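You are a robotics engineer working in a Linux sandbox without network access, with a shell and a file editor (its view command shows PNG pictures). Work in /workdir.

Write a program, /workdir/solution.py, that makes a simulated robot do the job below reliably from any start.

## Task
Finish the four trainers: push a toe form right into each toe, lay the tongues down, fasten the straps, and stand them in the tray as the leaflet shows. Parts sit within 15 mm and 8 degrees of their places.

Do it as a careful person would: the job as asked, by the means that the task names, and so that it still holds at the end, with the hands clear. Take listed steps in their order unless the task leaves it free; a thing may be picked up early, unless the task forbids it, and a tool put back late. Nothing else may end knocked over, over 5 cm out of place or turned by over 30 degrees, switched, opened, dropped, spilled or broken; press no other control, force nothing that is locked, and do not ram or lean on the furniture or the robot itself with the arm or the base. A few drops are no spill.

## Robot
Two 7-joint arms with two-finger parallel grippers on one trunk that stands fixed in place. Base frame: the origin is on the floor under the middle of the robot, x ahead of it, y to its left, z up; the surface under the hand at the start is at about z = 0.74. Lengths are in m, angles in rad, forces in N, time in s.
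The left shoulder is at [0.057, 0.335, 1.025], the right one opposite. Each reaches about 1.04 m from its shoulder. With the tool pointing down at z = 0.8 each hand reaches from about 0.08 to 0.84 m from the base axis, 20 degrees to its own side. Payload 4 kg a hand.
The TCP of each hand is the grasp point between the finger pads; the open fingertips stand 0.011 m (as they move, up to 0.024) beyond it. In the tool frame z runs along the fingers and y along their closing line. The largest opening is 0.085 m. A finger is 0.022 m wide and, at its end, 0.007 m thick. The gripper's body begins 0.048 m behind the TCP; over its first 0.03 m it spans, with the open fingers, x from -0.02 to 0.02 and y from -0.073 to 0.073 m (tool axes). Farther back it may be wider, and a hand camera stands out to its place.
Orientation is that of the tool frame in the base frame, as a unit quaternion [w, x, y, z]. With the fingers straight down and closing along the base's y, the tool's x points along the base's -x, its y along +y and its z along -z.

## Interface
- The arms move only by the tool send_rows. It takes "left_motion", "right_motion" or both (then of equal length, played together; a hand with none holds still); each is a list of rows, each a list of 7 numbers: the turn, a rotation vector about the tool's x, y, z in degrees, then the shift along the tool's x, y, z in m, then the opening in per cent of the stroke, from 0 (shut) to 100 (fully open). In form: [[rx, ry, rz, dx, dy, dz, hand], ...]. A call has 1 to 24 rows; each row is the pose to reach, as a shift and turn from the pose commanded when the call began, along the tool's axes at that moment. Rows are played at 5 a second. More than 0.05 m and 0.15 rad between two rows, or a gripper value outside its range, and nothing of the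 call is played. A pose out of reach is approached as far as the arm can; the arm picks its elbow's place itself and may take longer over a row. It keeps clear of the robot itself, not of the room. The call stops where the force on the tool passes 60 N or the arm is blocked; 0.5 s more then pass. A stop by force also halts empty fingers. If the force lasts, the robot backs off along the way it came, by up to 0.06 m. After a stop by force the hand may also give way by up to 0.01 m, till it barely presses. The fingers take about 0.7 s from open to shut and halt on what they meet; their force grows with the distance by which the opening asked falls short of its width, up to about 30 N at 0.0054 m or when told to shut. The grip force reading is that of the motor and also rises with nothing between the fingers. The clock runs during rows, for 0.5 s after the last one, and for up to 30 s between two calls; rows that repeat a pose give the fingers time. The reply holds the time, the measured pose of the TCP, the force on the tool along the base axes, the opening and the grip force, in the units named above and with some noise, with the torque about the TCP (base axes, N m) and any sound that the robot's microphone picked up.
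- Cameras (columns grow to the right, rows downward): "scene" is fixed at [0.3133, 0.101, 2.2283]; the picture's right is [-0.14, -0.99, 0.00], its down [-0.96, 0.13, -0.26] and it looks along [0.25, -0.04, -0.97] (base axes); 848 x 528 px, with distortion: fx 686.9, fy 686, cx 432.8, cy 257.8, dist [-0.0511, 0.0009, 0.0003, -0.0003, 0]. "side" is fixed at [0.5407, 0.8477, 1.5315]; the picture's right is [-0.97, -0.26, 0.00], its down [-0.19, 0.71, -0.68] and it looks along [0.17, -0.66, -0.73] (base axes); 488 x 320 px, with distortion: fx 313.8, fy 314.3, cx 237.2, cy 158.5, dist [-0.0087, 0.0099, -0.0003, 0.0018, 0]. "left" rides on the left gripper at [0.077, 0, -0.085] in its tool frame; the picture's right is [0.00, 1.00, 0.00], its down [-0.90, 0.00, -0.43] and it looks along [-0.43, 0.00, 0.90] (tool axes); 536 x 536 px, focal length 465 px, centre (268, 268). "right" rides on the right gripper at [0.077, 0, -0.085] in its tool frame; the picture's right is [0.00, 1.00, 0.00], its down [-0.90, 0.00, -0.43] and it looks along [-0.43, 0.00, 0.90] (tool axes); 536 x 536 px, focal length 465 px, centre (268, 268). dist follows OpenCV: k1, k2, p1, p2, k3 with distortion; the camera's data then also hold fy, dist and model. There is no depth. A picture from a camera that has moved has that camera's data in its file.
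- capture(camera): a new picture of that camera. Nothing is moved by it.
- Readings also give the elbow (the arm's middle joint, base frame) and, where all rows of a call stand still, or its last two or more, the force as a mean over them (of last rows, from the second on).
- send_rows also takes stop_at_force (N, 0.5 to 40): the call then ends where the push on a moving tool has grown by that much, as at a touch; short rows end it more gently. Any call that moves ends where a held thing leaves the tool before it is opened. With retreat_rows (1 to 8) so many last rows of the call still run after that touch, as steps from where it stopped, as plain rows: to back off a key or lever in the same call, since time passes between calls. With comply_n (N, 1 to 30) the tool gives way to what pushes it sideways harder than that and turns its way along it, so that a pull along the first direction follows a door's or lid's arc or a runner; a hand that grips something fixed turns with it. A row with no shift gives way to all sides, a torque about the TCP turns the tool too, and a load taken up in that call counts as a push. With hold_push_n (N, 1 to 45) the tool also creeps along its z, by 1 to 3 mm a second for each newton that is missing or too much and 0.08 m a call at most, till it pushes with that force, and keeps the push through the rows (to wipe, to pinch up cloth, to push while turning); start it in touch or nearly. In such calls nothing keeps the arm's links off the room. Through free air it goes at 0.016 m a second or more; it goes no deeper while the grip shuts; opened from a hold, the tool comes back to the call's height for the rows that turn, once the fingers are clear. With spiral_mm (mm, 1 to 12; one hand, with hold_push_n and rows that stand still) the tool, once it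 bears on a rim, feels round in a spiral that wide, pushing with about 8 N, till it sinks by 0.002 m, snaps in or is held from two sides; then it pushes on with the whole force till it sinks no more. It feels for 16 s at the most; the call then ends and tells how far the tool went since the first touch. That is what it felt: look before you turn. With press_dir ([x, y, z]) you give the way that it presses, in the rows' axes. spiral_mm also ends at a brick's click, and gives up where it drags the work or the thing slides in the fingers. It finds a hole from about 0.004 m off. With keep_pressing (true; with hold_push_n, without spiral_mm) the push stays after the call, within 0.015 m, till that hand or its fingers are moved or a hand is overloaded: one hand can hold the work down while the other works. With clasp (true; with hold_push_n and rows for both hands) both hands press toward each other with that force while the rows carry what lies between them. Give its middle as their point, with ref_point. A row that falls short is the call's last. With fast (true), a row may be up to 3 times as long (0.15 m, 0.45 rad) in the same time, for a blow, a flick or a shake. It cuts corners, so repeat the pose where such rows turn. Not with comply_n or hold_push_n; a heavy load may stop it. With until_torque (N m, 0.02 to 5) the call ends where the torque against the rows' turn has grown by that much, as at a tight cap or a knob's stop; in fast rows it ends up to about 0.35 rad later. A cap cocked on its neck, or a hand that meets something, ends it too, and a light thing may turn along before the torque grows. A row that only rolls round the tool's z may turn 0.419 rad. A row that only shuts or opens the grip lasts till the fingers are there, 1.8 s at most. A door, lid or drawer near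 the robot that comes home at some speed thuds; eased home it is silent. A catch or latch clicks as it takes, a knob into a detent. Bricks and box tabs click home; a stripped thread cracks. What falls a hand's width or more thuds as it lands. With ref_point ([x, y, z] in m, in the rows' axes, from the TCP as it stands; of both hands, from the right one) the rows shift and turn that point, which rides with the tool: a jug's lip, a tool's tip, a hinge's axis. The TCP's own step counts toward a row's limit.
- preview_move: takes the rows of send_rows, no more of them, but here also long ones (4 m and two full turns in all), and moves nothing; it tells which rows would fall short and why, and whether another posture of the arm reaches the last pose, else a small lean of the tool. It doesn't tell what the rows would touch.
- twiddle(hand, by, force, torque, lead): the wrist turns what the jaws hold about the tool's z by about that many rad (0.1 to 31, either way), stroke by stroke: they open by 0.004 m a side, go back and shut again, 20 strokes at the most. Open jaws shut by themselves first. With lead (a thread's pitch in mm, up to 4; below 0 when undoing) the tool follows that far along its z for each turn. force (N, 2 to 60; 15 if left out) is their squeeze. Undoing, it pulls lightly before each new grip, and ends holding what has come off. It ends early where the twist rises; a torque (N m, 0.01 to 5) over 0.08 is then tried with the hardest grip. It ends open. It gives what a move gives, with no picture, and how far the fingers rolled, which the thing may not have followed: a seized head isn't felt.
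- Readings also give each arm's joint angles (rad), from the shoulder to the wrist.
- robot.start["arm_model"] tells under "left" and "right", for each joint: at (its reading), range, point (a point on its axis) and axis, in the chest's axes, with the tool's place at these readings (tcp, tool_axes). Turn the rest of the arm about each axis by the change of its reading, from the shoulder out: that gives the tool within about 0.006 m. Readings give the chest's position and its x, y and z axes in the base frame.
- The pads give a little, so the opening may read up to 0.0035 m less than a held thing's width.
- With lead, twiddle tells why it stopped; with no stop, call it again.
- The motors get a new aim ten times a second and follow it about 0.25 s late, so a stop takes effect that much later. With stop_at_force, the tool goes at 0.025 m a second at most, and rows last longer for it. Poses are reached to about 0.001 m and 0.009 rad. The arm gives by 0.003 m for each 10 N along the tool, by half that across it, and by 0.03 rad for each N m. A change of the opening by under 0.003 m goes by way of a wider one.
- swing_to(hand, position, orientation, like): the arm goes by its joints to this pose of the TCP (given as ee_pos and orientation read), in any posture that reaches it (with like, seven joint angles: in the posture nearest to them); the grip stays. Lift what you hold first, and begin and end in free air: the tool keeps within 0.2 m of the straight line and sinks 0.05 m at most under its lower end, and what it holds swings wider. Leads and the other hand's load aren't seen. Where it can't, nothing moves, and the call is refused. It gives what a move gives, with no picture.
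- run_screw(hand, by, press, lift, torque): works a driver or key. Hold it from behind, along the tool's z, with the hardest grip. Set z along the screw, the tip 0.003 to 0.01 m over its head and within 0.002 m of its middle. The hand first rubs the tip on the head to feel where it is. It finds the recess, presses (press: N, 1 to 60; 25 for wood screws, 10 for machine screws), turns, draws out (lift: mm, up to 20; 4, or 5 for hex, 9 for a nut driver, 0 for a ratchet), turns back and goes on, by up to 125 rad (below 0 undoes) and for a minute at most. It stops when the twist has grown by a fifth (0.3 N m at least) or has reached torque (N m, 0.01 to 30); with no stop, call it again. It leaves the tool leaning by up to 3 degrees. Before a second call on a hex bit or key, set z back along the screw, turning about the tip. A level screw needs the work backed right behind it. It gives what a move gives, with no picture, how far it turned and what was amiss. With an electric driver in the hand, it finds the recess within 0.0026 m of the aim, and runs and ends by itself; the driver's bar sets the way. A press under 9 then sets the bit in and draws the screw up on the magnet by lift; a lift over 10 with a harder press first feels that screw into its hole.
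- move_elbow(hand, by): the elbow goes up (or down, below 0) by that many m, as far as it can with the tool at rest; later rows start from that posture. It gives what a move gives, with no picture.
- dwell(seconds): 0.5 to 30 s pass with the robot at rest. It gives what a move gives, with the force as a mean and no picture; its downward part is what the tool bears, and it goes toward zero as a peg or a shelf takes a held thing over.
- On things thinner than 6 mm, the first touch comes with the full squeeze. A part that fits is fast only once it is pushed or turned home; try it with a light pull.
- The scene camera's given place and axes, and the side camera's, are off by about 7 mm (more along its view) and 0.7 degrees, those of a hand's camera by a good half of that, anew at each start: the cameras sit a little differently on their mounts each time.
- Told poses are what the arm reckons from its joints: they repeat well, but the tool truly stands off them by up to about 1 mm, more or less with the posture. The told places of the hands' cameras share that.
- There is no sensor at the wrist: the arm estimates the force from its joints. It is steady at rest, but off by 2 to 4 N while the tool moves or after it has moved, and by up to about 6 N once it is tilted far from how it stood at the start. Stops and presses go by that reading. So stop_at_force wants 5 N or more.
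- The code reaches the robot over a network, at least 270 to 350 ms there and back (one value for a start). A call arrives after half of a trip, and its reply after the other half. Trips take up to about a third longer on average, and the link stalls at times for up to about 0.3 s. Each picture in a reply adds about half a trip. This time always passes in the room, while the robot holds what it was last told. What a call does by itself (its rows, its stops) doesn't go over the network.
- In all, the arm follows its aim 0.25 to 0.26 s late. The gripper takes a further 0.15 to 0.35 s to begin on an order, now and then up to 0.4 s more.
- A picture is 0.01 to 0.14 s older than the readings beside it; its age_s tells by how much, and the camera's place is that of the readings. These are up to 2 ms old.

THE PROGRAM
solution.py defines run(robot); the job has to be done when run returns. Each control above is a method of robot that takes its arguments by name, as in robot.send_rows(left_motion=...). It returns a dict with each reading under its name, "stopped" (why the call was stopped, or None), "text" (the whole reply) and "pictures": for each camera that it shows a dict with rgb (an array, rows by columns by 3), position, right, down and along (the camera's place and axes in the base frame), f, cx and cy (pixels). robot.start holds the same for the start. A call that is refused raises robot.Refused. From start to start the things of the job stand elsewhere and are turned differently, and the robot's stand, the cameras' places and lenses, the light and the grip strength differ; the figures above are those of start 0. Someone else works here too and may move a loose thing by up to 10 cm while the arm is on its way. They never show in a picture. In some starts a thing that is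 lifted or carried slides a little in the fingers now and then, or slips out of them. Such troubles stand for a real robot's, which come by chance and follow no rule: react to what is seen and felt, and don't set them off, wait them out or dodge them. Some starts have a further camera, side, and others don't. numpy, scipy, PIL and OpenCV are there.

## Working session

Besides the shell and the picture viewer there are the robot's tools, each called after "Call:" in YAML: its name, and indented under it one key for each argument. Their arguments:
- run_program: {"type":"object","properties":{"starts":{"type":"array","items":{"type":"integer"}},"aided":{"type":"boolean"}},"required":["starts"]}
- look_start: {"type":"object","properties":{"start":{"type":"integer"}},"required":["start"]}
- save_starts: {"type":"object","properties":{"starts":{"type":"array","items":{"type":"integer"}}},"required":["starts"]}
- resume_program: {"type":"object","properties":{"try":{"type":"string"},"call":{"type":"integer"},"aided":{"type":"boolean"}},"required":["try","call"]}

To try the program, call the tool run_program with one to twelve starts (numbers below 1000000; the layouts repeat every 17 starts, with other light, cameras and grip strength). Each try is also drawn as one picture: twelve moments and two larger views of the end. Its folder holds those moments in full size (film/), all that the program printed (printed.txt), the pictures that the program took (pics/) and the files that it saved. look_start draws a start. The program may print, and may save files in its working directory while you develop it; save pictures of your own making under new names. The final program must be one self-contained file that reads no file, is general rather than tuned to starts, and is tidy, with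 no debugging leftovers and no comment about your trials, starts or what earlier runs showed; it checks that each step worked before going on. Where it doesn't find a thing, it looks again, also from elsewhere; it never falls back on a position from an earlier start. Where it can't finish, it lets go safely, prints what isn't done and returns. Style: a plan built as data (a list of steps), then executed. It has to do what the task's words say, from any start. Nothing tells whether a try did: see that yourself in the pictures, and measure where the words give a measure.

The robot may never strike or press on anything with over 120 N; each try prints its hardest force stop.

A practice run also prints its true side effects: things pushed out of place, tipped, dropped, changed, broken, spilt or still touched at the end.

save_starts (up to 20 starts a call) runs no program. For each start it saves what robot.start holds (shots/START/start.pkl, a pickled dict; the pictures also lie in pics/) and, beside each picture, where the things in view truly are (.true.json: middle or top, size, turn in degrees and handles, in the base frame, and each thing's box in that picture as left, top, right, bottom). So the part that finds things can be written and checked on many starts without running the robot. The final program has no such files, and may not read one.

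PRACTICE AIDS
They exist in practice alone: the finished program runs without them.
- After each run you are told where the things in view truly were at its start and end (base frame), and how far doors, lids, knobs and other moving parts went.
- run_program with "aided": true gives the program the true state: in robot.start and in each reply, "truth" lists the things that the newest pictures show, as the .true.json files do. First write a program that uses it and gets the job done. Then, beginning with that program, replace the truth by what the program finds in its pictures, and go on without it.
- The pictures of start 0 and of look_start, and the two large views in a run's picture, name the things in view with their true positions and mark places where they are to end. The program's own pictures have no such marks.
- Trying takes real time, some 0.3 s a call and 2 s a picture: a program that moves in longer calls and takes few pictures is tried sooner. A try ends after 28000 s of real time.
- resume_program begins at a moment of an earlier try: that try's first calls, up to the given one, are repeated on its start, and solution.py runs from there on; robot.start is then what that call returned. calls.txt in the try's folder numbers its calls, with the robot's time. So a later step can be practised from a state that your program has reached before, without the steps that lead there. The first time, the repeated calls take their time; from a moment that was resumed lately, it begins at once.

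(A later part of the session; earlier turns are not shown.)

```bash
cd /workdir && cat src/4_*.py src/5_*.py
```

```text
# -------------------------------------------------------------------------------------- arms

class Arm:
    """Kinematics of one arm. Joint angles are in radians, a row for each of several postures."""

    def __init__(self, start, side):
        model = start["arm_model"][side]
        chest = pose(start["chest position"], np.array(start["chest axes"]).T)
        self.at, (self.low, self.high) = np.array(model["at"]), np.array(model["range"]).T
        self.points = carry(chest, model["point"])
        self.axes = np.array(model["axis"]) @ chest[:3, :3].T
        self.axes /= np.linalg.norm(self.axes, axis=1, keepdims=True)
        self.tool = chest @ pose(model["tcp"], np.array(model["tool_axes"]).T)
        self.screws = np.zeros((7, 4, 4))
        self.screws[:, :3, :3] = np.cross(np.eye(3), self.axes[:, None])
        self.screws[:, :3, 3] = np.cross(self.points, self.axes)
        (self.upright,), (joints,), (axes,) = self.forward(np.zeros((1, 7)))
        self.senses = np.sign(axes[range(7), [2, 1, 2, 1, 2, 1, 2]])
        self.shoulder = np.r_[joints[0, :2], joints[1, 2]]
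        self.upper, self.fore, self.wrist = np.diff([*joints[[1, 3, 5], 2], self.upright[2, 3]])
        self.reach = self.upper + self.fore - 0.007

    def forward(self, angles):
        change = (angles - self.at)[..., None, None]
        links = (np.eye(4) + np.sin(change) * self.screws
                 + (1 - np.cos(change)) * (self.screws @ self.screws))
        frames = np.stack(list(itertools.accumulate(links.swapaxes(0, 1), np.matmul)), 1)
        joints = (frames[..., :3, :3] @ self.points[..., None])[..., 0] + frames[..., :3, 3]
        axes = (frames[..., :3, :3] @ self.axes[..., None])[..., 0]
        return frames[:, -1] @ self.tool, joints, axes

    def toward(self, angles, goal, rounds):
        """Least change of the joints that brings the tool to a pose, and what is still amiss."""
        for _ in range(rounds):
            tool, joints, axes = self.forward(angles)
            error = np.hstack([goal[:3, 3] - tool[:, :3, 3],
                               0.15 * np.cross(tool[:, :3, :3], goal[None, :3, :3], axis=1).sum(2)])
            slopes = np.dstack([np.cross(axes, tool[:, None, :3, 3] - joints), 0.3 * axes])
            gram = slopes.swapaxes(1, 2) @ slopes + 5e-5 * np.eye(6)
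            change = (slopes @ np.linalg.solve(gram, error[..., None]))[..., 0]
            change /= np.maximum(1, np.abs(change).max(1, keepdims=True) / 0.2)
            angles = np.clip(angles + change, self.low, self.high)
        return angles, np.linalg.norm(error, axis=1)

    def wrist_offset(self, tool):
        return tool[:3, 3] - self.wrist * tool[:3, 2] - self.shoulder

    def reaches(self, tool):
        return 0.30 < np.linalg.norm(self.wrist_offset(tool)) <= self.reach

    def drawn_in(self, tool, spare=0.002):
        """The pose, moved level toward the shoulder if it is out of reach."""
        offset = self.wrist_offset(tool)
        most = math.sqrt(max((self.reach - spare) ** 2 - offset[2] ** 2, 0))
        return shifted(tool, *offset[:2] * min(0, most / np.linalg.norm(offset[:2]) - 1))

    def bearing(self, place):
        return math.degrees(math.atan2(place[1] - self.shoulder[1], place[0] - self.shoulder[0]))

    def postures(self, tool):
        """Postures for a pose, with the elbow swung to several places and the wrist either way."""
        offset = self.wrist_offset(tool)
        distance = np.linalg.norm(offset)
        ahead = offset / distance
        aside = np.cross((0, 0, 1), ahead) / np.linalg.norm(ahead[:2])
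        along = (self.upper ** 2 - self.fore ** 2 + distance ** 2) / (2 * distance)
        out = math.sqrt(max(self.upper ** 2 - along ** 2, 1e-4))

        def point_at(frame, direction, sign=None):
            x, y, z = frame.T @ direction
            sign = sign or math.copysign(1, x)
            twist, bend = math.atan2(sign * y, sign * x), sign * math.atan2(math.hypot(x, y), z)
            return [twist, bend], frame @ Rotation.from_euler("ZY", (twist, bend)).as_matrix()

        seeds = []
        for swing, sign in itertools.product(np.radians([0, 12, -12, 25, -25, 45, -45]), (1, -1)):
            elbow = along * ahead + out * (math.cos(swing) * np.cross(ahead, aside)
                                           + math.sin(swing) * aside)
            shoulder_angles, frame = point_at(np.eye(3), elbow)
            elbow_angles, frame = point_at(frame, offset - elbow, 1)
            wrist_angles, frame = point_at(frame, tool[:3, 2], sign)
            spin = math.radians(heading(frame.T @ tool[:3, :3] @ self.upright[:3, :3].T))
            seeds.append(self.senses * (shoulder_angles + elbow_angles + wrist_angles + [spin]))
        angles, error = self.toward(np.clip(seeds, self.low, self.high), tool, 8)
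        return angles[error < 0.0005]

    def follow(self, angles, path):
        """Joint angles (posture, step, joint) along a path, for the postures that can keep to it."""
        trail, worst = [angles], np.zeros(len(angles))
        for goal in path:
            angles, error = self.toward(angles, goal, 4)
            trail.append(angles)
            worst = np.maximum(worst, error)
        return np.stack(trail, 1)[worst < 0.001]


class Hand:
    """One arm with its gripper and camera, as the robot's controls drive them."""

    def __init__(self, robot, side):
        self.robot, self.side, self.arm = robot, side, Arm(robot.start, side)
        self.mount = CAMERA_MOUNT
        self.rest = pose(self.arm.shoulder + (0.38, 0, 0.07), aim(pitch=10))
        self.load = self.grip = None  # the held thing, posed in the tool frame, and how it is held
        self.trail = []  # the poses passed since the fingers last took hold
        self.read(robot.start)
        self.asked_pose, self.asked_gap = self.pose, self.gap

    def read(self, reply):
        w, x, y, z = reply[f"{self.side}_orientation"]
        self.pose = pose(reply[f"{self.side}_ee_pos"], Rotation.from_quat((x, y, z, w)).as_matrix())
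        self.gap = float(np.clip(reply[f"{self.side}_finger_gap"], 0, FULL_GAP))
        self.angles = np.array(reply[f"{self.side}_joint angles"])

    def move(self, goals, step=0.03, touch=None):
        """Go through the poses. False if the tool was stopped, as by a touch of that force."""
        path = subdivided(self.asked_pose, goals, step, min(7.5, 600 * step))
        options = {"stop_at_force": touch} if touch else {}
        while path:
            part, path = path[:24], path[24:]
            rows = [np.r_[Rotation.from_matrix(change[:3, :3]).as_rotvec(degrees=True),
                          change[:3, 3], 100 * self.asked_gap / FULL_GAP].tolist()
                    for change in inverse(self.asked_pose) @ np.array(part)]
            reply = self.robot.send_rows(**{f"{self.side}_motion": rows}, **options)
            self.read(reply)
            if not reply["stopped"] and "out of reach" not in reply["text"]:
                self.asked_pose = part[-1]
                self.trail += part
                continue
            distances = [math.dist(self.pose[:3, 3], tool[:3, 3]) for tool in part]
            self.asked_pose = self.pose
            self.trail += part[:np.argmin(distances)]
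            if "left the tool" in str(reply["stopped"]) and not self.load:
                path = subdivided(self.pose, part[np.argmin(distances):] + path, step)
            elif reply["stopped"] or distances[-1] > 0.003:
                return False
        return True

    def must_move(self, goals, step=0.03, touch=None):
        if not self.move(goals, step, touch):
            raise Setback(f"the {self.side} hand was stopped on its way")

    def set_gap(self, gap, halt=0.0):
        """Ask for an opening and wait for the fingers to get there, or to the width of a halt."""
        gap = min(gap, FULL_GAP)
        if abs(gap - self.asked_gap) > 0.001:
            self.asked_gap = gap
            self.move([self.asked_pose] * 2)
            if abs(self.gap - max(gap, halt)) > 0.004:
                self.move([self.asked_pose] * 3)

    def swing(self, goal, posture):
        x, y, z, w = Rotation.from_matrix(goal[:3, :3]).as_quat().tolist()
        try:
            reply = self.robot.swing_to(hand=self.side, position=goal[:3, 3].tolist(),
                                        orientation=[w, x, y, z], like=posture.tolist())
        except self.robot.Refused:
            return False
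        self.read(reply)
        self.asked_pose = self.pose if reply["stopped"] else goal
        return not reply["stopped"]

    def capture(self):
        return self.robot.capture(camera=self.side)["pictures"][self.side]

    def picture(self):
        return Picture(self.capture(), self.mount, self.gap)

    def take(self, thing, grip):
        self.set_gap(grip.width - grip.squeeze, grip.width)
        self.load, self.grip = replace(thing, pose=inverse(grip.tool)), grip
        self.trail = [self.asked_pose]

    def feels_something(self):
        return self.gap > self.asked_gap + 0.0008

    def feel_hold(self):
        if not self.feels_something() or abs(self.gap - self.grip.width) > self.grip.leeway:
            raise Setback(f"the {self.side} hand has no proper hold")

    def held(self):
        """The held thing where it is now, in a list that is empty if there is none."""
        return [replace(self.load, pose=self.pose @ self.load.pose)] if self.load else []


# ---------------------------------------------------------------------------------- planning

SAFE_Z = TABLE_Z + 0.215
WALL_GAP = 0.012  # beyond the table's sides everything counts as wall
LEAST_ROOM = 0.002
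AMPLE_ROOM = 0.012
STRAP_GIVE = mm(0, 0, 0, 4, 0, 0)  # the hand's sides may brush the strap of the shoe they work on


@dataclass(eq=False)
class Leg:
    goals: list
    gap: float
    work: Thing = None  # what the fingers, but not the rest of the hand, may touch
    load: Thing = None  # what is carried clear of everything, posed in the tool frame


@dataclass
class Motion:
    cost: float
    hand: Hand
    legs: list
    purpose: object = None
    entry: np.ndarray = None
    posture: np.ndarray = None

    def resembles(self, other):
        difference = np.abs(self.legs[0].goals[0] - other.legs[0].goals[0])
        return difference[:3, :3].max() < 0.1 and difference[:3, 3].max() < 0.012


@lru_cache(maxsize=None)
def hand_shape(gap):
    boxes = hand_boxes(gap)
    outline = corners(boxes).reshape(-1, 3)
    return np.float32(boxes), np.vstack([outline, outline * (1, -1, 1)])


def distance_to_boxes(tools, boxes, cloud):
    local = np.float32((cloud - tools[:, None, :3, 3]) @ tools[:, :3, :3]).reshape(-1, 3)
    local[:, 1] = np.abs(local[:, 1])
    low, high = boxes[:, ::2], boxes[:, 1::2]
    near = local[np.all((local > low.min(0) - AMPLE_ROOM) & (local < high.max(0) + AMPLE_ROOM), 1)]
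    outside = np.maximum(0, np.maximum(low - near[:, None], near[:, None] - high))
    return math.sqrt((outside ** 2).sum(2).min(initial=AMPLE_ROOM ** 2))


def over(hand, tool, height):
    return hand.arm.drawn_in(shifted(tool, z=height))


def cheapest(motions):
    return min((motion for motion in motions if motion and math.isfinite(motion.cost)),
               key=lambda motion: motion.cost, default=None)


class Planner:
    """Chooses among motions, given the things that they have to keep clear of."""

    def __init__(self, table, things, fruitless):
        self.front, self.right, self.left = table.front, table.right - WALL_GAP, table.left + WALL_GAP
        self.fruitless = fruitless
        self.cloud = np.vstack([np.zeros((1, 3))] + [thing.cloud() for thing in things])
        self.tree = cKDTree(self.cloud)

    def wall_room(self, points):
        return min(points[..., 1].min() - self.right, self.left - points[..., 1].max())

    def room_for(self, points):
        nearest = self.tree.query(points.reshape(-1, 3), distance_upper_bound=0.02)[0].min()
        return min(nearest - 0.003, self.wall_room(points), AMPLE_ROOM)

    def room(self, tools, leg):
        tools = np.array(tools)
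        boxes, outline = hand_shape(leg.gap)

        def swept(points):
            return points @ tools[:, :3, :3].swapaxes(1, 2) + tools[:, None, :3, 3]

        points = swept(outline)
        low, high = points.min((0, 1)) - AMPLE_ROOM, points.max((0, 1)) + AMPLE_ROOM
        if points[..., 2].min() < TABLE_Z + 0.001 or self.wall_room(points) < LEAST_ROOM:
            return 0
        if leg.work and distance_to_boxes(tools, boxes[3:] - STRAP_GIVE, leg.work.cloud()) == 0:
            return 0
        near = self.cloud[np.all((self.cloud > low) & (self.cloud < high), 1)]
        room = min(self.wall_room(points), distance_to_boxes(tools, boxes, near))
        if leg.load and room >= LEAST_ROOM:
            room = min(room, self.room_for(swept(leg.load.cloud()[::2])))
        return room

    def raised(self, hand, tool, leg):
        """The pose, lifted over everything on the table and kept well off the walls."""
        points = carry(tool, np.vstack([hand_shape(leg.gap)[1]]
                                       + ([leg.load.cloud()] if leg.load else [])))
        aside = (max(0, self.right + 0.03 - points[:, 1].min())
                 + min(0, self.left - 0.03 - points[:, 1].max()))
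        rise = max(0, SAFE_Z - points[:, 2].min())
        return hand.arm.drawn_in(shifted(tool, 0, aside, rise), 0.012)

    def strain(self, arm, trails):
        """How unwelcome each trail of joint angles is; infinite where the arm would not fit."""
        joints = arm.forward(trails.reshape(-1, 7))[1].reshape(*trails.shape, 3)
        ys = joints[:, :, [3, 5], 1]
        wall = np.minimum(ys - self.right, self.left - ys).min((1, 2)) - 0.058
        slack = np.minimum(trails - arm.low, arm.high - trails).min(1)
        fastest = np.abs(np.diff(trails, axis=1)).max((1, 2), initial=0)
        cost = (4 * (np.maximum(0, 0.45 - slack) ** 2).sum(1) + 3 * ramp(wall, 0.04, 0) ** 2
                + 10 * np.maximum(0, fastest - 0.25)
                + (trails ** 2).mean(1) @ (0.03, 0, 0.1, 0, 0.15, 0, 0.03))
        fits = (wall > 0) & (slack.min(1) > 0.06) & (joints[:, :, 3, 2].min(1) > SAFE_Z + 0.05)
        return np.where(fits, cost, np.inf)

    def posture_for(self, hand, entry, path):
        """The best posture in which to begin a path, with its cost."""
        trails = hand.arm.follow(hand.arm.postures(entry), path)
        if not len(trails):
            return math.inf, None
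        costs = self.strain(hand.arm, trails)
        choice = (costs + 0.02 * ((trails[:, 0] - hand.angles) ** 2).sum(1)).argmin()
        return costs[choice], trails[choice, 0]

    def swing_is_clear(self, hand, posture):
        """Whether the joints can turn evenly to a posture, even if the tool sags on the way."""
        trail = np.linspace(hand.angles, posture, 32)[1:]
        tools = hand.arm.forward(trail)[0]
        tools[:, 2, 3] -= 0.025
        return (self.room(tools, Leg([], hand.gap)) > LEAST_ROOM
                and np.isfinite(self.strain(hand.arm, trail[None, 5:])[0]))

    def rough_cost(self, motion):
        """The cost as far as the given poses alone tell it."""
        arm = motion.hand.arm
        if (not all(arm.reaches(goal) for leg in motion.legs for goal in leg.goals)
                or any(map(motion.resembles, self.fruitless))):
            return math.inf
        return motion.cost + self.crowding((leg.goals, leg) for leg in motion.legs)

    def crowding(self, stretches):
        least = AMPLE_ROOM
        for tools, leg in stretches:
            least = min(least, self.room(tools, leg))
            if least < LEAST_ROOM:
                return math.inf
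        return 3 * ramp(least, AMPLE_ROOM, LEAST_ROOM) ** 2

    def complete(self, motion):
        """The motion with its way in from above, a last leg back up, its posture and full cost."""
        hand, first, last = motion.hand, motion.legs[0], motion.legs[-1]
        entry = self.raised(hand, first.goals[0], first)
        legs = motion.legs + [replace(last, goals=[self.raised(hand, last.goals[-1], last)])]
        starts = [entry] + [leg.goals[-1] for leg in legs]
        cost = motion.cost + self.crowding((subdivided(start, leg.goals, 0.012, 5), leg)
                                           for start, leg in zip(starts, legs))
        if math.isinf(cost):
            return replace(motion, cost=cost)
        path = subdivided(entry, [goal for leg in legs for goal in leg.goals], 0.03)
        strain, posture = self.posture_for(hand, entry, path)
        return replace(motion, cost=cost + strain, legs=legs, entry=entry, posture=posture)

    def least_rise(self, hand, tool, leg):
        """By how much a pose has to be lifted to be well clear of the table and the things on it."""
        def room_at(rise):
            return self.room([shifted(over(hand, tool, rise), z=-0.006)], leg)

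        least = max(0, TABLE_Z + 0.025 - carry(tool, leg.load.cloud())[:, 2].min())
        enough = room_at(0.25)
        return next((rise for rise in np.arange(least, 0.25, 0.016) if room_at(rise) >= enough), 0.25)

    def low_ways(self, hand, start, goal, leg):
        """Ways, straight and bowed, that go no higher than the things under them demand."""
        line = [start, *subdivided(start, [shifted(goal, z=start[2, 3] - goal[2, 3])], 0.03, 7.4)]
        shares = np.linspace(0, 1, len(line))
        along_x, along_y = (goal - start)[:2, 3]
        outward = np.array([along_y, -along_x]) * math.copysign(1, along_y)
        for bow in (0, 0.14, 0.28):
            track = [shifted(tool, *outward * 4 * bow * share * (1 - share))
                     for tool, share in zip(line, shares)]
            rises = [self.least_rise(hand, tool, leg) for tool in track[1:-1]]
            rises = np.r_[0, rises, goal[2, 3] - start[2, 3]]
            behind, ahead = np.maximum.accumulate(rises), np.maximum.accumulate(rises[::-1])[::-1]
            rises = np.minimum(np.r_[behind[1:], behind[-1]], np.r_[ahead[0], ahead[:-1]])
            way = subdivided(start, [*map(partial(over, hand), track, rises), goal], 0.04)
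            if self.room(subdivided(way[0], way, 0.02), leg) >= LEAST_ROOM:
                yield way

    def peril(self, way, leg):
        """The cost of passing close by things, and of a fall: from high up, or by the table's edge."""
        x, _, z = (np.array(way) @ leg.load.pose)[:, :3, 3].T
        fall = ((z - TABLE_Z) * (1.5 + 3 * ramp(x - self.front, 0.25, 0.05))).sum()
        return float(fall + self.crowding([(way[len(way) // 4:], leg)]))

    def linked(self, pick, then):
        """Two complete motions as one, in one posture and joined by the least perilous way."""
        hand, arrival = pick.hand, then.legs[0]
        ways = self.low_ways(hand, pick.legs[-2].goals[-1], arrival.goals[0], arrival)
        for way in sorted(ways, key=partial(self.peril, leg=arrival)):
            legs = [*pick.legs[:-1], replace(arrival, goals=way), *then.legs]
            path = subdivided(pick.entry, [goal for leg in legs for goal in leg.goals], 0.04)
            strain, posture = self.posture_for(hand, pick.entry, path)
            if math.isfinite(strain):
                cost = pick.cost + then.cost + strain + self.peril(way, arrival)
                return Motion(cost, hand, legs, (pick.purpose, then.purpose), pick.entry, posture)
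        return None

    def ranked(self, motions):
        """The feasible motions, roughly the cheapest first; each is worked out only when due."""
        queue = [(motion.cost, number, 0, motion) for number, motion in enumerate(motions)]
        heapq.heapify(queue)
        while queue:
            cost, number, stage, motion = heapq.heappop(queue)
            if stage == 2:
                yield motion
                continue
            if stage == 0:
                cost = self.rough_cost(motion)
            else:
                motion = self.complete(motion)
                cost = motion.cost - 0.3
            if math.isfinite(cost):
                heapq.heappush(queue, (cost, number, stage + 1, motion))

    def best(self, motions):
        return next(self.ranked(motions), None)
```

```bash
cd /workdir && cat src/6_*.py src/7_*.py src/9_*.py
```

```text
# --------------------------------------------------------------------- families of motions

@dataclass
class Grip:
    cost: float
    tool: np.ndarray  # in the thing's frame
    opening: float
    width: float
    squeeze: float  # by how much less than that width the fingers are asked for
    leeway: float = 0.011


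def fingertips(place, rotation, gap=0.0):
    """The tool pose that has its fingertips at a place given in millimetres."""
    return pose(mm(*place) - finger_reach(gap) * rotation[:, 2], rotation)


def waist_grip(cost, x, pitch, roll=0, spin=0):
    """A form's sides are parallel only round its middle; the pads' lowest corners go to x."""
    rotation = aim(0, pitch, roll, spin)
    corner = 11 * rotation[:, 0] * -np.sign(round(rotation[2, 0], 3))
    lower = 0.00045 * abs(roll)
    tool = fingertips((x, 0, 1000 * (WAIST_HEIGHT - lower)) - corner, rotation, WAIST)
    return Grip(cost, tool, 0.064, WAIST + lower / 2, 0.003 + lower / 2)


def rim_grip(cost, pitch, spin=0):
    """An upturned form is held by its rim, where that is widest."""
    lean = math.sin(math.radians(pitch))
    tool = fingertips((5 + 2 * lean, 0, 16 + 18 * lean ** 2), aim(0, pitch, 0, spin), RIM)
    return Grip(cost, tool, 0.076, RIM, 0.004)


# Only a form that is held from behind can be led nose first into a shoe, or be turned over.
LEAD_GRIPS = [waist_grip((50 - pitch) / 30, 5, pitch) for pitch in (50, 45, 40)]
FLIP_GRIPS = [rim_grip((60 - pitch) / 3, pitch) for pitch in (60, 55)]
RIM_GRIPS = [rim_grip((pitch / 45) ** 2, pitch, spin) for pitch in range(-60, 61, 10) for spin in (0, 180)]
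WAIST_GRIPS = [waist_grip((roll / 6) ** 2 + (pitch / 45) ** 2 + abs(x - 4) / 10, x, pitch, roll, spin)
               for x in (4, -2, 10) for pitch in range(-60, 61, 10) for spin in (0, 180)
               for roll in (0, 4, -4, 8, -8)]
SHOE_GRIPS = [Grip(((pitch - 5) / 20) ** 2, fingertips((-32, 0, 53), aim(0, pitch, 0, spin), 0.085),
                   0.085, 0.073, 0.073, 0.003)
              for pitch in range(-35, 36, 5) for spin in (0, 180)]
COLLAR_GRIPS = [Grip(2 + (pitch / 25) ** 2,
                     fingertips((-52, 25 * side, 64), aim(10 * side, pitch, 0, spin), 0.008),
                     0.028, 0.008, 0.008, 0.006)
                for side in (1, -1) for pitch in range(-30, 41, 10) for spin in (0, 180)]


def carry_grips(form):
    return RIM_GRIPS if form.upturned else WAIST_GRIPS


def motion(cost, hand, legs, purpose=None):
    """A candidate motion; it costs more the farther the camera is turned round to the robot."""
    tool = legs[0].goals[-1]
    twist = wrapped(heading(tool) - hand.arm.bearing(tool[:3, 3]))
    return Motion(cost + (twist / 150) ** 2, hand, legs, purpose)


def looks(hand, spot, height, table, yaws=None):
    """Camera poses that show a spot from that height over the table, steeply if possible."""
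    for slant, yaw in itertools.product((8, 16, 24, 32, 40), yaws or (0, hand.arm.bearing(spot))):
        rotation = aim(yaw, 25.5 + slant)
        back = turn("z", yaw)[:, 0] * (TABLE_Z + height - spot[2]) * math.tan(math.radians(slant))
        x, y = spot[:2] - back[:2]
        camera = (x, np.clip(y, table.right + 0.1, table.left - 0.1), TABLE_Z + height)
        tool = pose(camera - rotation @ CAMERA_MOUNT[:3, 3], rotation)
        yield Motion(slant / 10 + abs(yaw) / 60, hand, [Leg([tool], FULL_GAP)])


def label_looks(hand, tray, distance):
    spot = carry(tray.pose, (-TRAY_HALF[0], 0, 0.01))
    for slant, yaw in itertools.product((35, 28), (0, 20, -20, 35, -35)):
        rotation = aim(heading(tray.pose) + yaw, slant + 14)
        camera = spot - aim(heading(tray.pose) + yaw, slant)[:, 2] * (distance + 0.1)
        tool = pose(camera - rotation @ CAMERA_MOUNT[:3, 3], rotation)
        yield Motion((35 - slant) / 10 + abs(yaw) / 40, hand, [Leg([tool], FULL_GAP)])


def picks(hand, form, grips):
    for grip in grips:
        tool = form.pose @ grip.tool
        if hand.arm.reaches(tool):
            yield motion(grip.cost, hand, [Leg([over(hand, tool, 0.05)], grip.opening, form),
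                                           Leg([tool], grip.opening, form),
                                           Leg([over(hand, tool, 0.025)], grip.width)], grip)


def set_downs(hand, grip, form):
    """Let a form go in the pose that it is given with."""
    tool, load = form.pose @ grip.tool, replace(form, pose=inverse(grip.tool))
    if hand.arm.reaches(tool):
        yield motion(0, hand, [Leg([over(hand, tool, 0.025)], grip.width, load=load),
                               Leg([over(hand, tool, 0.012), tool], grip.width),
                               Leg([tool, over(hand, tool, 0.05)], grip.opening)], grip)


def slides(start):
    """How a form can be pushed about: (spot and direction of the push, the poses it passes)."""
    rim = [(-57, 0, 0), (51, 0, 180)] + [
        (x, side * y, -side * way) for side in (1, -1) for x, y, way in
        ((-44, 18, 78), (-28, 22, 85), (0, 26, 90), (24, 24, 98), (34, 21, 108))]
    for (x, y, way), count in itertools.product(rim, (3, 5, 7, 9)):
        push = turn("z", way)[:, 0]
        swing = (x * push[1] - y * push[0]) / FORM_SPREAD ** 2
        advance = 10 / (1 + (FORM_SPREAD * swing) ** 2)
        stride = level(*mm(*push[:2]) * advance, math.degrees(swing * advance))
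        yield level(*mm(x, y), way), list(itertools.accumulate([start] + [stride] * count, np.matmul))


def run_up(tool, way, points):
    """How far the shut fingers can go that way before they meet one of the points."""
    boxes = hand_boxes(0)[:4]
    boxes[:, 2] = -boxes[:, 3]
    local = np.repeat(carry(inverse(tool), points), 2, axis=1)
    crossings = (local[:, None] - boxes) / np.repeat(way @ tool[:3, :3] + 1e-9, 2)
    enter, leave = np.sort(crossings.reshape(-1, 3, 2)).T
    return enter.max(0)[enter.max(0) < leave.min(0)].min(initial=math.inf)


def nudges(hand, form, spot, trail):
    """Shut fingers push or draw a form by a spot, so that it passes through the trail of poses."""
    bearing = hand.arm.bearing(trail[0][:3, 3])
    tips = (4, 18) if spot[0, 3] < -0.02 else (4,)
    for pitch, yaw, tip in itertools.product((14, 20, 26, 32, 38, 45, 54), (0, 25, -25), tips):
        rotation = aim(bearing + yaw, pitch)
        place = mm(0, 0, tip + 11 * math.sin(math.radians(pitch)))

        def at(frame, standoff=0.0):
            tool, way = fingertips(1000 * carry(frame @ spot, place), rotation), (frame @ spot)[:3, 0]
            return shifted(tool, *way * (min(run_up(tool, way, carry(frame, form.surface)), 0) - standoff))

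        if hand.arm.reaches(begin := at(trail[0], 0.008)) and hand.arm.reaches(at(trail[-1])):
            end = at(trail[-1], 0.008)
            yield motion((pitch / 40) ** 4 + abs(yaw) / 80 + tip / 20 + 120 * max(spot[0, 3], 0), hand,
                         [Leg([over(hand, begin, 0.05)], 0), Leg([begin], 0),
                          Leg([at(frame) for frame in trail[1::2]], 0),
                          Leg([end, over(hand, end, 0.05)], 0)], trail[-1])


def fork_leg(shoe, gap, *points, y=0):
    return Leg([shoe.pose @ fingertips((x, y, z), aim(pitch=pitch), FORK) for x, z, pitch in points],
               gap, shoe)


def fork_legs(shoe):
    """Round the tail of a form that is lodged between the collars, down with it, and away."""
    return [fork_leg(shoe, WAIST + 0.013, (-47.5, 116, 4)),
            fork_leg(shoe, FORK, (-41, 102, 4), (-39, 89, 8), (-36, 85, 12)),
            fork_leg(shoe, FORK + 0.010, (-50, 125, 8))]


def form_easings(hand, shoe):
    """The same from high up, for a form that is perched on the collars."""
    _, down, away = fork_legs(shoe)
    above = fork_leg(shoe, FORK, (-56, 152, 4)).goals
    yield motion(0, hand, [fork_leg(shoe, 0.07, (-60, 165, 4)), replace(down, goals=above + down.goals),
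                           away])


def form_tippings(hand, shoe):
    """Pinch the tail of a form that stands bolt upright in a shoe and tip it back."""
    yield motion(0, hand, [fork_leg(shoe, 0.046, (2, 160, 0), (2, 122, 0)),
                           fork_leg(shoe, 0.022, (-20, 119, 0), (-45, 108, 0)),
                           fork_leg(shoe, 0.050, (-52, 135, 0))])


def form_steerings(hand, shoe):
    """The fingers open round the tail of a form that lies askew and bring it to the middle."""
    x, side = -11 - max(shoe.seat.shortfall, 0), math.copysign(1, shoe.seat.skew)
    yield motion(0, hand, [fork_leg(shoe, 0.008, (x - 24, 125, 6), (x - 20, 56, 6)),
                           fork_leg(shoe, 0.034, (x - 16, 56, 6), (x, 56, 6), y=2 * side),
                           fork_leg(shoe, 0.017, (x, 56, 6), y=-3 * side),
                           fork_leg(shoe, 0.021, (x - 20, 56, 6), y=-side),
                           fork_leg(shoe, 0.008, (x - 24, 125, 6))])


def extractions(hand, shoe, x):
    """Pinch the tail of a form that lies on its side in a shoe, and draw it out."""
    def at(back, up):
        return shoe.pose @ fingertips((x - back, 0, 91 + up), aim(pitch=20), 0.03)

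    form = shoe.pose @ pose(mm(x + 20, 0, 65), turn("y", 47)) @ ON_SIDE
    grip = Grip(0, inverse(form) @ at(0, 0), 0.075, 0.03, 0.026, 0.03)
    yield motion(0, hand, [Leg([at(10, 50)], grip.opening, shoe), Leg([at(0, 0)], grip.opening, shoe),
                           Leg([at(18, 30), at(25, 90)], grip.width, shoe)], grip)


def insertions(hand, shoe, grip=LEAD_GRIPS[0]):
    """Lodge a form nose first between the collars, then ease it through."""
    def rim_at(*points):
        return [shoe.pose @ pose(mm(x, 0, z), turn("y", dip)) @ pose(mm(7, 0, -2.5)) @ grip.tool
                for x, z, dip in points]

    yield motion(0, hand, [Leg(rim_at((-50, 165, 58)), WAIST, shoe, Form(inverse(grip.tool))),
                           Leg(rim_at((-48, 128, 58)), WAIST, shoe),
                           Leg(rim_at((-30, 95, 58), (-30.5, 92.5, 52), (-34, 92.5, 46)), WAIST, shoe),
                           *fork_legs(shoe)], grip)


def strokes(hand, shoe, after, cost, lead, stroke, leave, gaps=(0, 0)):
    """Fingers come in, feel their way on a shoe and go on briskly; points are (x, y, z, rotation)."""
    def leg(points, gap, work):
        return Leg([shoe.pose @ fingertips(point[:3], point[3], gaps[0]) for point in points],
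                   gap, work)

    return motion(cost, hand, [leg(lead, gaps[0], shoe), leg(stroke, gaps[0], after),
                               leg(leave, gaps[1], after)])


def heel_strokes(hand, shoe):
    """One finger of the open hand slips down between heel and form and edges the form on."""
    for spin, pitch in itertools.product((90, -90), (0, 6)):
        def pad_at(*points):
            return [(x - 500 * FULL_GAP, 0, z - 500 * FULL_GAP * math.radians(pitch),
                     aim(0, pitch, 0, spin)) for x, z in points]

        yield strokes(hand, shoe, shoe, pitch / 3, pad_at((-83, 122)),
                      pad_at((-83, 77), (-94, 74), (-94, 63), (-84, 60), (-70, 52), (-44, 52)),
                      pad_at((-50, 55), (-50, 125)), (FULL_GAP, FULL_GAP))


def form_pushes(hand, shoe, seat=Seat(50)):
    """Shut fingers meet a form's tail high up, steer it to the middle and push it on."""
    meeting, aside = -22 - min(seat.shortfall, 52), np.clip(seat.skew, -7, 7)
    behind = np.clip(meeting - 6, -79, -45)
    if seat.lie != "flat":
        behind, feel, push = -48, [(-48, 0, 52)], (-45, 0, 50)
    elif seat.shortfall > 38:
        feel, push = [(behind, 0, 84), (behind + 12, aside / 2, 79)], (-38, aside / 2, 58)
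    else:
        feel, push = [(behind, 0, 52), (meeting, aside, 50)], (-8, 0, 50)
    leave = [push] * 3 + [(push[0] - 14, 0, push[2] + 2), (push[0] - 20, 0, 125)]
    for pitch in (0, 6, -6, 12):
        yield strokes(hand, shoe, shoe, abs(pitch) / 6,
                      *([(*point, aim(pitch=pitch)) for point in points]
                        for points in ([(behind, 0, 135)], feel, leave)))


def form_presses(hand, shoe, seat=Seat(20)):
    """The fingers open between heel and form, and so press it home with a firmer push."""
    middle = np.clip(-22 - seat.shortfall, -66, -41)
    for spin, pitch in itertools.product((90, -90), (0, 6)):
        lean, behind = aim(0, pitch, 0, spin), min(middle, -55)
        yield strokes(hand, shoe, shoe, pitch / 3, [(behind, 0, 122, lean)],
                      [(behind, 0, 55, lean), (middle, 0, 55, lean)], [(middle, 0, 125, lean)],
                      (0, 0.052))


def tongue_strokes(hand, shoe):
    for pitch, roll in itertools.product((10, 0, 20, 30), (0, 12, -12)):
        lean = aim(0, pitch, roll)
        path = [(62, 128), (35, 128), (15, 124), (0, 118), (-10, 112), (-14, 106), (-14, 100)]
        yield strokes(hand, shoe, replace(shoe, tongue_down=True),
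                      abs(pitch - 10) / 10 + abs(roll) / 8, [(62, 0, 165, lean)],
                      [(x, 0, z, lean) for x, z in path], [(-8, 0, 150, lean)])


def strap_strokes(hand, shoe):
    for pitch, roll in itertools.product((5, -5, 15, 25), (0, 12, 24, 34, -12)):
        def at(y, z, share):
            return 5, shoe.side * y, z, aim(0, pitch, shoe.side * roll * share)

        lean = max(roll, 0)
        path = [(100 - lean / 4, 157 + lean / 3, 1), (75 - lean / 4, 148 + lean / 4, 0.8),
                (55, 135, 0.5), (40, 122, 0.2), (28, 112, 0), (20, 105, 0), (18, 100, 0), (18, 87, 0)]
        yield strokes(hand, shoe, replace(shoe, strapped=True),
                      abs(pitch - 5) / 10 + (roll / 20) ** 2, [at(path[0][0], 195, 1)],
                      [at(*point) for point in path], [at(18, 140, 0)])


def shoe_moves(hand, shoe, goal, grips, heights):
    """Grip a shoe, take it at one of the heights to a goal, turning either way, and let go."""
    shortest = wrapped(heading(goal) - heading(shoe.pose))
    swings = [shortest] + ([shortest - math.copysign(360, shortest)] if abs(shortest) > 100 else [])
    for grip, height, swing in itertools.product(grips, heights, swings):
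        begin, end = shoe.pose @ grip.tool, goal @ grip.tool
        if not (hand.arm.reaches(begin) and hand.arm.reaches(end)):
            continue
        shares = np.linspace(0, 1, 2 + int(abs(swing) / 20))
        way = [hand.arm.drawn_in(level(*(shoe.pose + share * (goal - shoe.pose))[:2, 3],
                                       heading(shoe.pose) + share * swing, TABLE_Z + height)
                                 @ grip.tool) for share in shares]
        clear = min(height, 0.035)
        load = replace(shoe, pose=inverse(grip.tool))
        yield motion(grip.cost + 10 * height + abs(swing) / 360, hand,
                     [Leg([over(hand, begin, 0.06)], grip.opening, shoe),
                      Leg([begin], grip.opening, shoe),
                      Leg([shifted(begin, z=clear), way[0]], grip.width),
                      Leg(way[1:], grip.width, load=load),
                      Leg([shifted(end, z=clear), end], grip.width),
                      Leg([end, over(hand, end, 0.06)], grip.opening, replace(shoe, pose=goal))],
                     (grip, goal))


# ------------------------------------------------------------------- what is on the table

# The leaflet's order of the bays, from the left as seen from the heel side.
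BAY_ORDER = [("blue", -1), ("blue", 1), ("green", -1), ("green", 1)]
LEAST_LIKENESS = {Shoe: 0.57, Form: 0.70, Tray: 0.72}


class Bench:
    """Where the things are believed to be. Forms that are in a shoe or a hand are not listed."""

    def __init__(self):
        self.table = self.tray = self.leaflet = None
        self.shoes, self.forms = [], []
        self.missing = set()  # things that were not where they were last seen
        self.fruitless = []  # motions that did not do their work in the present step

    def things(self, *but):
        return [thing for thing in (*self.shoes, *self.forms, self.tray, self.leaflet)
                if thing and thing not in but and thing not in self.missing]

    def loose(self, *but):
        return self.things(self.tray, self.leaflet, *but)

    def planner(self, *but):
        return Planner(self.table, self.things(*but), self.fruitless)

    def mask(self, picture, thing, held=()):
        """The pixels that can tell about a thing; the floor is as dark as a form."""
        mask = picture.besides([*self.loose(thing), *held])
        return mask & self.table.mask(picture) if isinstance(thing, Form) else mask

    def discover(self, pictures):
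        """Add what these pictures show and is not known yet. True once everything is found."""
        self.table = find_table(pictures)
        for picture in pictures:
            known = {(shoe.colour, shoe.side) for shoe in self.shoes}
            for shoe in find_shoes(picture, [Shoe(None, *kind) for kind in BAY_ORDER], self.shoes):
                if (shoe.colour, shoe.side) not in known:
                    known.add((shoe.colour, shoe.side))
                    self.shoes.append(shoe)
        self.tray = self.tray or find_tray(pictures, self.shoes)
        for picture in pictures:
            self.forms += find_forms(picture, self.tray, self.mask(picture, Form(None)))
        if self.tray:
            self.leaflet = find_leaflet(pictures, self.table, self.things(self.leaflet))
        return len(self.shoes) == len(BAY_ORDER) <= len(self.forms) and bool(self.tray)

    def track(self, picture, subject):
        """Return the things that a picture shows; its subject and what has moved get new poses."""
        seen = []
        for thing in (*self.loose(), self.tray):
            mask, is_tray = self.mask(picture, thing), thing is self.tray
            if picture.in_view(thing, mask | is_tray) < (0.88 if is_tray else 0.6):
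                continue
            fitted = fit(thing, [(picture, mask)], 0.032 if is_tray else 0.004)[1]
            in_doubt = (thing is subject and isinstance(thing, Form)
                        and (thing.upturned or lies_upturned(fitted, picture)))
            if in_doubt or likeness(fitted, picture, mask) < LEAST_LIKENESS[type(thing)]:
                self.missing.add(thing)
                continue
            distance, angle = apart(fitted.pose, thing.pose)
            if thing is subject or distance > 0.007 or angle > 5:
                thing.pose = fitted.pose
            self.missing.discard(thing)
            seen.append(thing)
        return seen + self.rediscover(picture)

    def lacks_forms(self):
        return len(set(self.forms) - self.missing) < sum(not shoe.seat for shoe in self.shoes)

    def write_off(self, thing):
        """Stop looking for a thing; a form that is nowhere to be seen may be in any of the shoes."""
        self.missing.discard(thing)
        if thing in self.forms:
            self.forms.remove(thing)
            for shoe in self.shoes if self.lacks_forms() else ():
                shoe.seat = shoe.seat or Seat()

    def rediscover(self, picture):
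        """Return the missing things that a picture shows; forms that nobody expected are noted too."""
        def claim(thing, found):
            nearest = min(found, key=lambda new: np.dot(apart(new.pose, thing.pose), (1, 0.0003)))
            found.remove(nearest)
            vars(thing).update(vars(nearest))
            self.missing.discard(thing)

        sought = set(self.missing)
        for shoe in self.shoes:
            if shoe in sought and (found := find_shoes(picture, [shoe], self.loose())):
                claim(shoe, found)
        if self.tray in sought and (tray := find_tray([picture], self.loose())):
            claim(self.tray, [tray, Tray(tray.pose @ level(0, 0, 180))])
        found = find_forms(picture, self.tray, self.mask(picture, Form(None)))
        while found and (lost := self.missing.intersection(self.forms)):
            claim(min(lost, key=lambda form: min(apart(form.pose, new.pose) for new in found)), found)
        self.forms += [] if self.missing else found
        return list(sought - self.missing)


# ---------------------------------------------------------------------------------- the plan

@dataclass
class Step:
    words: str
    shoe: Shoe
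    act: object
    is_done: object


def make_plan(worker):
    """The task's steps in its order, each for all the shoes, and a last look at every shoe."""
    shoes = sorted(worker.bench.shoes, key=lambda shoe: -apart(shoe.pose, worker.bench.tray.pose)[0])

    def stretch(shoe):
        hand = min(worker.hands, key=lambda hand: math.dist(hand.arm.shoulder, shoe.pose[:3, 3]))
        return math.dist(hand.arm.shoulder, worker.bay_of(shoe)[:3, 3])

    stages = [("toe form in the {}", shoes, worker.fill, lambda shoe: shoe.filled),
              ("tongue of the {} down", shoes, worker.lay_tongue, lambda shoe: shoe.tongue_down),
              ("strap of the {} fastened", shoes, worker.fasten_strap, lambda shoe: shoe.strapped),
              ("{} in its bay", sorted(shoes, key=stretch, reverse=True), worker.put_in_tray,
               worker.stands_in_bay)]
    work = [Step(words.format(shoe), shoe, act, is_done)
            for words, order, act, is_done in stages for shoe in order]
    last_checks = [step for shoe in shoes for step in work[len(shoes):] if step.shoe is shoe]
    return work + last_checks


def carry_out(worker, step, rounds=12):
    """Look, act and look again till the step is seen to be done."""
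    worker.bench.fruitless.clear()
    for left in range(rounds, -1, -1):
        try:
            worker.inspect(step.shoe)
            if step.is_done(step.shoe):
                return True
            if left:
                step.act(step.shoe)
        except Setback as setback:
            print(f"{step.words}: {setback}")
            worker.recover()
            if isinstance(setback, DeadEnd):
                break
    return False


def run(robot):
    worker = Worker(robot)
    try:
        worker.survey()
        given_up = set()
        for step in make_plan(worker):
            if step.shoe not in given_up and not carry_out(worker, step):
                given_up.add(step.shoe)
                print(f"not done: {step.words}, and what comes after it for that trainer")
    except Setback as setback:
        print(f"not done: the whole job, since {setback}")
    for hand in worker.hands:
        with suppress(Setback):
            worker.retire(hand)
```

```bash
cd /workdir && sed -n 1,290p src/8_*.py
```

```text
# ---------------------------------------------------------------------------------- the work

def require(chosen, what):
    if not chosen:
        raise Setback(f"found no way to {what}")
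    return chosen


class Worker:
    def __init__(self, robot):
        self.hands = [Hand(robot, side) for side in HANDS]
        self.tries, self.seats = Counter(), {}
        self.bench = Bench()
        self.bench.table = Table(0.0, *(hand.arm.shoulder[1] * 1.4 for hand in self.hands[::-1]))

    # Getting about

    def rise(self, hand):
        goal = self.bench.planner().raised(hand, hand.asked_pose, Leg([], hand.gap))
        rise = goal[2, 3] - hand.pose[2, 3]
        if rise > 0.01:
            hand.must_move([over(hand, hand.asked_pose, rise), goal], 0.02)

    def travel(self, hand, goal, posture):
        planner = self.bench.planner()
        self.rise(hand)
        if planner.swing_is_clear(hand, posture) and hand.swing(goal, posture):
            return
        resting = planner.posture_for(hand, hand.rest, [])[1]
        if not (planner.swing_is_clear(hand, resting) and hand.swing(hand.rest, resting)):
            hand.must_move([pose(hand.rest[:3, 3], aim(heading(hand.asked_pose)))])
            hand.swing(hand.rest, resting)
        if not (planner.swing_is_clear(hand, posture) and hand.swing(goal, posture)):
            hand.must_move([goal])

    def retire(self, hand):
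        if math.dist(hand.pose[:3, 3], hand.rest[:3, 3]) > 0.02:
            self.travel(hand, hand.rest, self.bench.planner().posture_for(hand, hand.rest, [])[1])

    def begin(self, chosen, what):
        """Take the hand to the start of a motion, with the other hand out of its way."""
        hand = require(chosen, what).hand
        for other in self.hands:
            if other is not hand:
                self.retire(other)
        self.rise(hand)
        hand.set_gap(chosen.legs[0].gap)
        self.travel(hand, chosen.entry, chosen.posture)
        return hand, [leg.goals for leg in chosen.legs]

    def best(self, family, thing, *details, hands=None):
        return self.bench.planner(thing).best(
            option for hand in hands or self.hands for option in family(hand, thing, *details))

    # Looking

    def face(self, spot, height, hands=None, yaws=None):
        options = [replace(option, cost=option.cost + 2 * abs(spot[1] - hand.pose[1, 3]))
                   for hand in hands or self.hands
                   for option in looks(hand, np.asarray(spot), height, self.bench.table, yaws)]
        return self.begin(self.bench.planner().best(options), "look there")[0]

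    def survey_views(self, thorough):
        """(hand, spot, yaws); views that are turned against each other tie down a camera's mount."""
        for hand in self.hands:
            y = hand.arm.shoulder[1]
            views = [(0.76, 0.1, None), (0.78, y + 0.1, None), (0.72, y, None),
                     (0.70, 1.3 * y + 0.06, [math.copysign(60, y)]),
                     (0.72, 0.5 * y + 0.04, [math.copysign(30, -y)])]
            if thorough:
                views = [(0.95, y - 0.1, None), (0.95, y + 0.25, None), (0.65, y + 0.3, None),
                         (0.62, y - 0.1, None)]
            yield from ((hand, (*spot, TABLE_Z), yaws) for *spot, yaws in views)

    def survey(self):
        """Calibrate the hand cameras and find the table and everything on it."""
        shots = []
        for thorough in (False, True):
            for hand, spot, yaws in self.survey_views(thorough):
                with suppress(Setback):
                    shots.append((hand, self.face(spot, 0.55, [hand], yaws).capture()))
            for hand in self.hands:
                hand.mount = calibrate_mount([shot for by, shot in shots if by is hand])
            if self.bench.discover([Picture(shot, by.mount, FULL_GAP) for by, shot in shots]):
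                break
        if not self.bench.tray:
            raise Setback("the tray was not found")
        self.read_label()

    def read_label(self):
        """Turn the tray's frame round if the wall that faces the robot bears no label."""
        tray = self.bench.tray
        for distance in (0.30, 0.25, 0.35):
            hand = self.begin(self.bench.planner().best(
                option for hand in self.hands for option in label_looks(hand, tray, distance)),
                "read the tray's label")[0]
            contrast = label_contrast(hand.picture(), tray)
            if contrast and not 1.12 < contrast < 1.35:
                break
        if not contrast:
            raise Setback("the tray's wall could not be seen")
        if contrast < 1.22:
            tray.pose = tray.pose @ level(0, 0, 180)

    def show(self, thing, spot, height):
        """A picture of a spot, with the poses brought up to date; None if the thing is not in it."""
        picture = self.face(spot, height).picture()
        return picture if thing in self.bench.track(picture, thing) else None

    def search(self, thing):
        """Look for a thing round where it was, then over the whole table."""
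        spots = {spot for thorough in (False, True)
                 for _, spot, yaws in self.survey_views(thorough) if not yaws}
        for spot in [thing.pose[:3, 3], *sorted(spots, key=partial(math.dist, thing.pose[:3, 3]))]:
            with suppress(Setback):
                if self.show(thing, spot, 0.55):
                    return True
            if isinstance(thing, Form) and not self.bench.lacks_forms():
                break
        self.bench.write_off(thing)
        return False

    def look_at(self, thing):
        """A picture from right over a thing, with all poses brought up to date."""
        x, z, height = {Form: (0, 20, 0.34), Shoe: (-30, 55, 0.39), Tray: (0, 15, 0.55)}[type(thing)]
        for _ in range(3):
            for lost in list(self.bench.missing):
                if lost in self.bench.missing and not self.search(lost) and lost is thing:
                    raise Setback(f"the {thing} is nowhere to be seen")
            before = thing.pose
            picture = self.show(thing, carry(before, mm(x, 0, z)), height)
            if not picture:
                self.bench.missing.add(thing)
            elif apart(before, thing.pose)[0] < 0.03:
                return picture
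        raise Setback(f"lost sight of the {thing}")

    def inspect(self, shoe):
        """See how far the work on a shoe has come; a laid tongue hides the form."""
        picture = self.look_at(shoe)
        shoe.tongue_down, shoe.strapped = closures(picture, shoe)
        if shoe.seat and not shoe.tongue_down:
            shoe.seat = form_seat(picture, shoe)

    def glance(self, hand, thing):
        """Make sure from close by that a thing is still where the hand is heading for it."""
        picture = hand.picture()
        mask = self.bench.mask(picture, thing, hand.held())
        if picture.in_view(thing, mask) > 0.15:
            best = fit(thing, [(picture, mask)], 0.004, 0.001)[0]
            if picture.score(thing, mask) <= max(0.72 * best, 0):
                raise Setback(f"the {thing} is not where it was")

    # Holding things

    def let_go(self, hand):
        """Open the fingers; returns the thing, now believed to stand right below."""
        (thing,), hand.load = hand.held(), None
        hand.set_gap(max(hand.gap + 0.01, hand.grip.opening))
        floor = TRAY_FLOOR if self.bench.tray.holds(thing.pose[:3, 3]) else 0
        resting = level(*thing.pose[:2, 3], heading(thing.pose), TABLE_Z + floor)
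        if isinstance(thing, Form):
            self.bench.forms.append(thing)
        else:
            thing = next(shoe for shoe in self.bench.shoes if str(shoe) == str(thing))
        thing.pose = resting
        return thing

    def put_back(self, hand):
        """Take the held thing back the way it came and stand it where it was."""
        start, *way = hand.trail
        hand.move([tool for tool in way[::-1] if math.dist(tool[:3, 3], start[:3, 3]) > 0.02])
        hand.move([start], 0.005, touch=6)

    def recover(self):
        """After a setback: put down gently what the hands still hold and bring them up."""
        for hand in self.hands:
            if hand.load:
                hand.move([hand.asked_pose] * 3)
                if hand.feels_something():
                    self.put_back(hand)
                self.bench.missing.add(self.let_go(hand))
            with suppress(Setback):
                self.rise(hand)

    # Toe forms

    def carry_form(self, form, chosen, out_of=None):
        """Pick a form up and take it to where it is wanted; returns the legs that are left."""
        hand, (hover, down, lift, way, arrive, *_) = self.begin(chosen, "pick up a toe form")
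        hand.must_move(hover)
        self.glance(hand, out_of or form)
        deeper = shifted(down[-1], z=-0.002 * min(len(self.bench.fruitless), 3))
        self.bench.fruitless.append(chosen)
        if not hand.move([deeper], 0.005, touch=8) and hand.pose[2, 3] > down[-1][2, 3] + 0.004:
            raise Setback("the fingers came down on something")
        hand.take(form, chosen.purpose[0])
        if not out_of:
            self.bench.forms.remove(form)
        hand.feel_hold()
        hand.must_move(subdivided(hand.asked_pose, lift, 0.013) + way + arrive, 0.041)
        hand.feel_hold()
        self.bench.fruitless.clear()
        return chosen.legs[5:]

    def move_form(self, form, chosen, out_of=None):
        hand, (lower, away, leave) = chosen.hand, self.carry_form(form, chosen, out_of)
        hand.must_move(lower.goals[:1])
        hand.move(lower.goals[1:], 0.005, touch=6)
        self.let_go(hand)
        hand.must_move(away.goals[1:], 0.012)
        hand.must_move(leave.goals)

    def insert_form(self, form, shoe, chosen):
        hand, shoe.seat = chosen.hand, Seat()
        near, lodge, *fork = self.carry_form(form, chosen)
        self.glance(hand, shoe)
        hand.must_move(near.goals, 0.015)
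        if not hand.move(lodge.goals, 0.005, touch=8) and hand.pose[2, 3] > lodge.goals[0][2, 3] + 0.008:
            raise Setback(f"the form did not go into the {shoe}")
        hand.load = None
        self.work_fork(hand, fork)

    def plan_delivery(self, planner, form, ways_in):
        """The motion that takes a form from where it lies to one of the ways into a shoe."""
        return cheapest(planner.linked(pick, way_in) for way_in in ways_in
                        if (pick := planner.best(picks(way_in.hand, form, [way_in.purpose]))))

    def tray_spots(self, planner, form, way_in):
        """(rough cost, whether it can go on from there, form at a free place in the tray)."""
        def stretch(thing):
            return max(math.dist(way_in.hand.arm.shoulder, thing.pose[:3, 3]), 0.68)

        spots = []
        for bay, x, yaw in itertools.product(range(4), (-0.055, 0, 0.055), range(0, 360, 15)):
            there = replace(form, pose=self.bench.tray.bay(bay) @ level(x, 0, yaw))
            if planner.room_for(there.cloud()) < 0.006:
                continue
            cost = np.dot(apart(form.pose, there.pose), (8, 0.01)) - 8 * x + 3 * abs(bay - 1.5)
            if pick := planner.best(picks(way_in.hand, there, [way_in.purpose])):
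                onward = pick.cost + np.dot(apart(pick.entry, way_in.entry), (8, 0.02))
                spots.append((cost + onward, True, there))
            elif stretch(there) < stretch(form) - 0.02:
                spots.append((cost + 18 * stretch(there), False, there))
        return sorted(spots, key=lambda spot: spot[0])

    def plan_staging(self, planner, form, ways_in):
        """The motion that sets a form down in the tray, turned for a grip from behind."""
        def with_spots(pick):
            for cost, final, there in spots:
                if down := planner.best(set_downs(pick.hand, pick.purpose, there)):
                    yield pick, replace(down, cost=down.cost + pick.purpose.cost + cost), final and there

        grips = list(itertools.islice(planner.ranked(
            option for hand in self.hands for option in picks(hand, form, carry_grips(form))), 12))
        spots = self.tray_spots(planner, form, ways_in[0]) if grips else []
        pairs = sorted((pair for pick in grips for pair in itertools.islice(with_spots(pick), 4)),
                       key=lambda pair: pair[0].cost + pair[1].cost)
        moves = (planner.linked(pick, down) for pick, down, there in pairs
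                 if not there or self.plan_delivery(planner, there, ways_in[:1]))
        return cheapest(itertools.islice(filter(None, moves), 8))

    def plan_nudge(self, planner, form):
        """The first of the fewest and surest pushes that leave a form where it can be gripped."""
        hand = min(self.hands, key=lambda hand: math.dist(hand.arm.shoulder, form.pose[:3, 3]))
        wrists = np.array([carry(grip.tool, (0, 0, -hand.arm.wrist)) for grip in carry_grips(form)])
        queue, reached, numbers = [], {}, itertools.count()

        def branch(start, spent, first):
            for spot, trail in slides(start):
                stretch = np.linalg.norm(carry(trail[-1], wrists) - hand.arm.shoulder, axis=1).min()
                outlook = 3 + 100 * max(0, stretch + 0.05 - hand.arm.reach)
                heapq.heappush(queue, (spent + outlook, next(numbers), first, (spent, spot, trail)))

        def hindrance(trail):
            """Only a short push may brush the form against its neighbours."""
            swept = np.vstack([carry(frame, form.surface * 0.9) for frame in trail[1:]])
            if not self.bench.table.bears(swept):
                return math.inf
            room = planner.room_for(swept)
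            return ramp(room, 0.008, 0.001) if room > 0.001 else 5 if len(trail) <= 4 else math.inf

        branch(form.pose, 0, None)
        while queue and len(reached) < 150:
            *_, first, slide = heapq.heappop(queue)
            if not slide:
                return first
            spent, spot, trail = slide
            cell = (*np.round(trail[-1][:2, 3] / 0.015), round(heading(trail[-1]) / 12))
            if (cell in reached or math.isinf(spent := spent + hindrance(trail))
```

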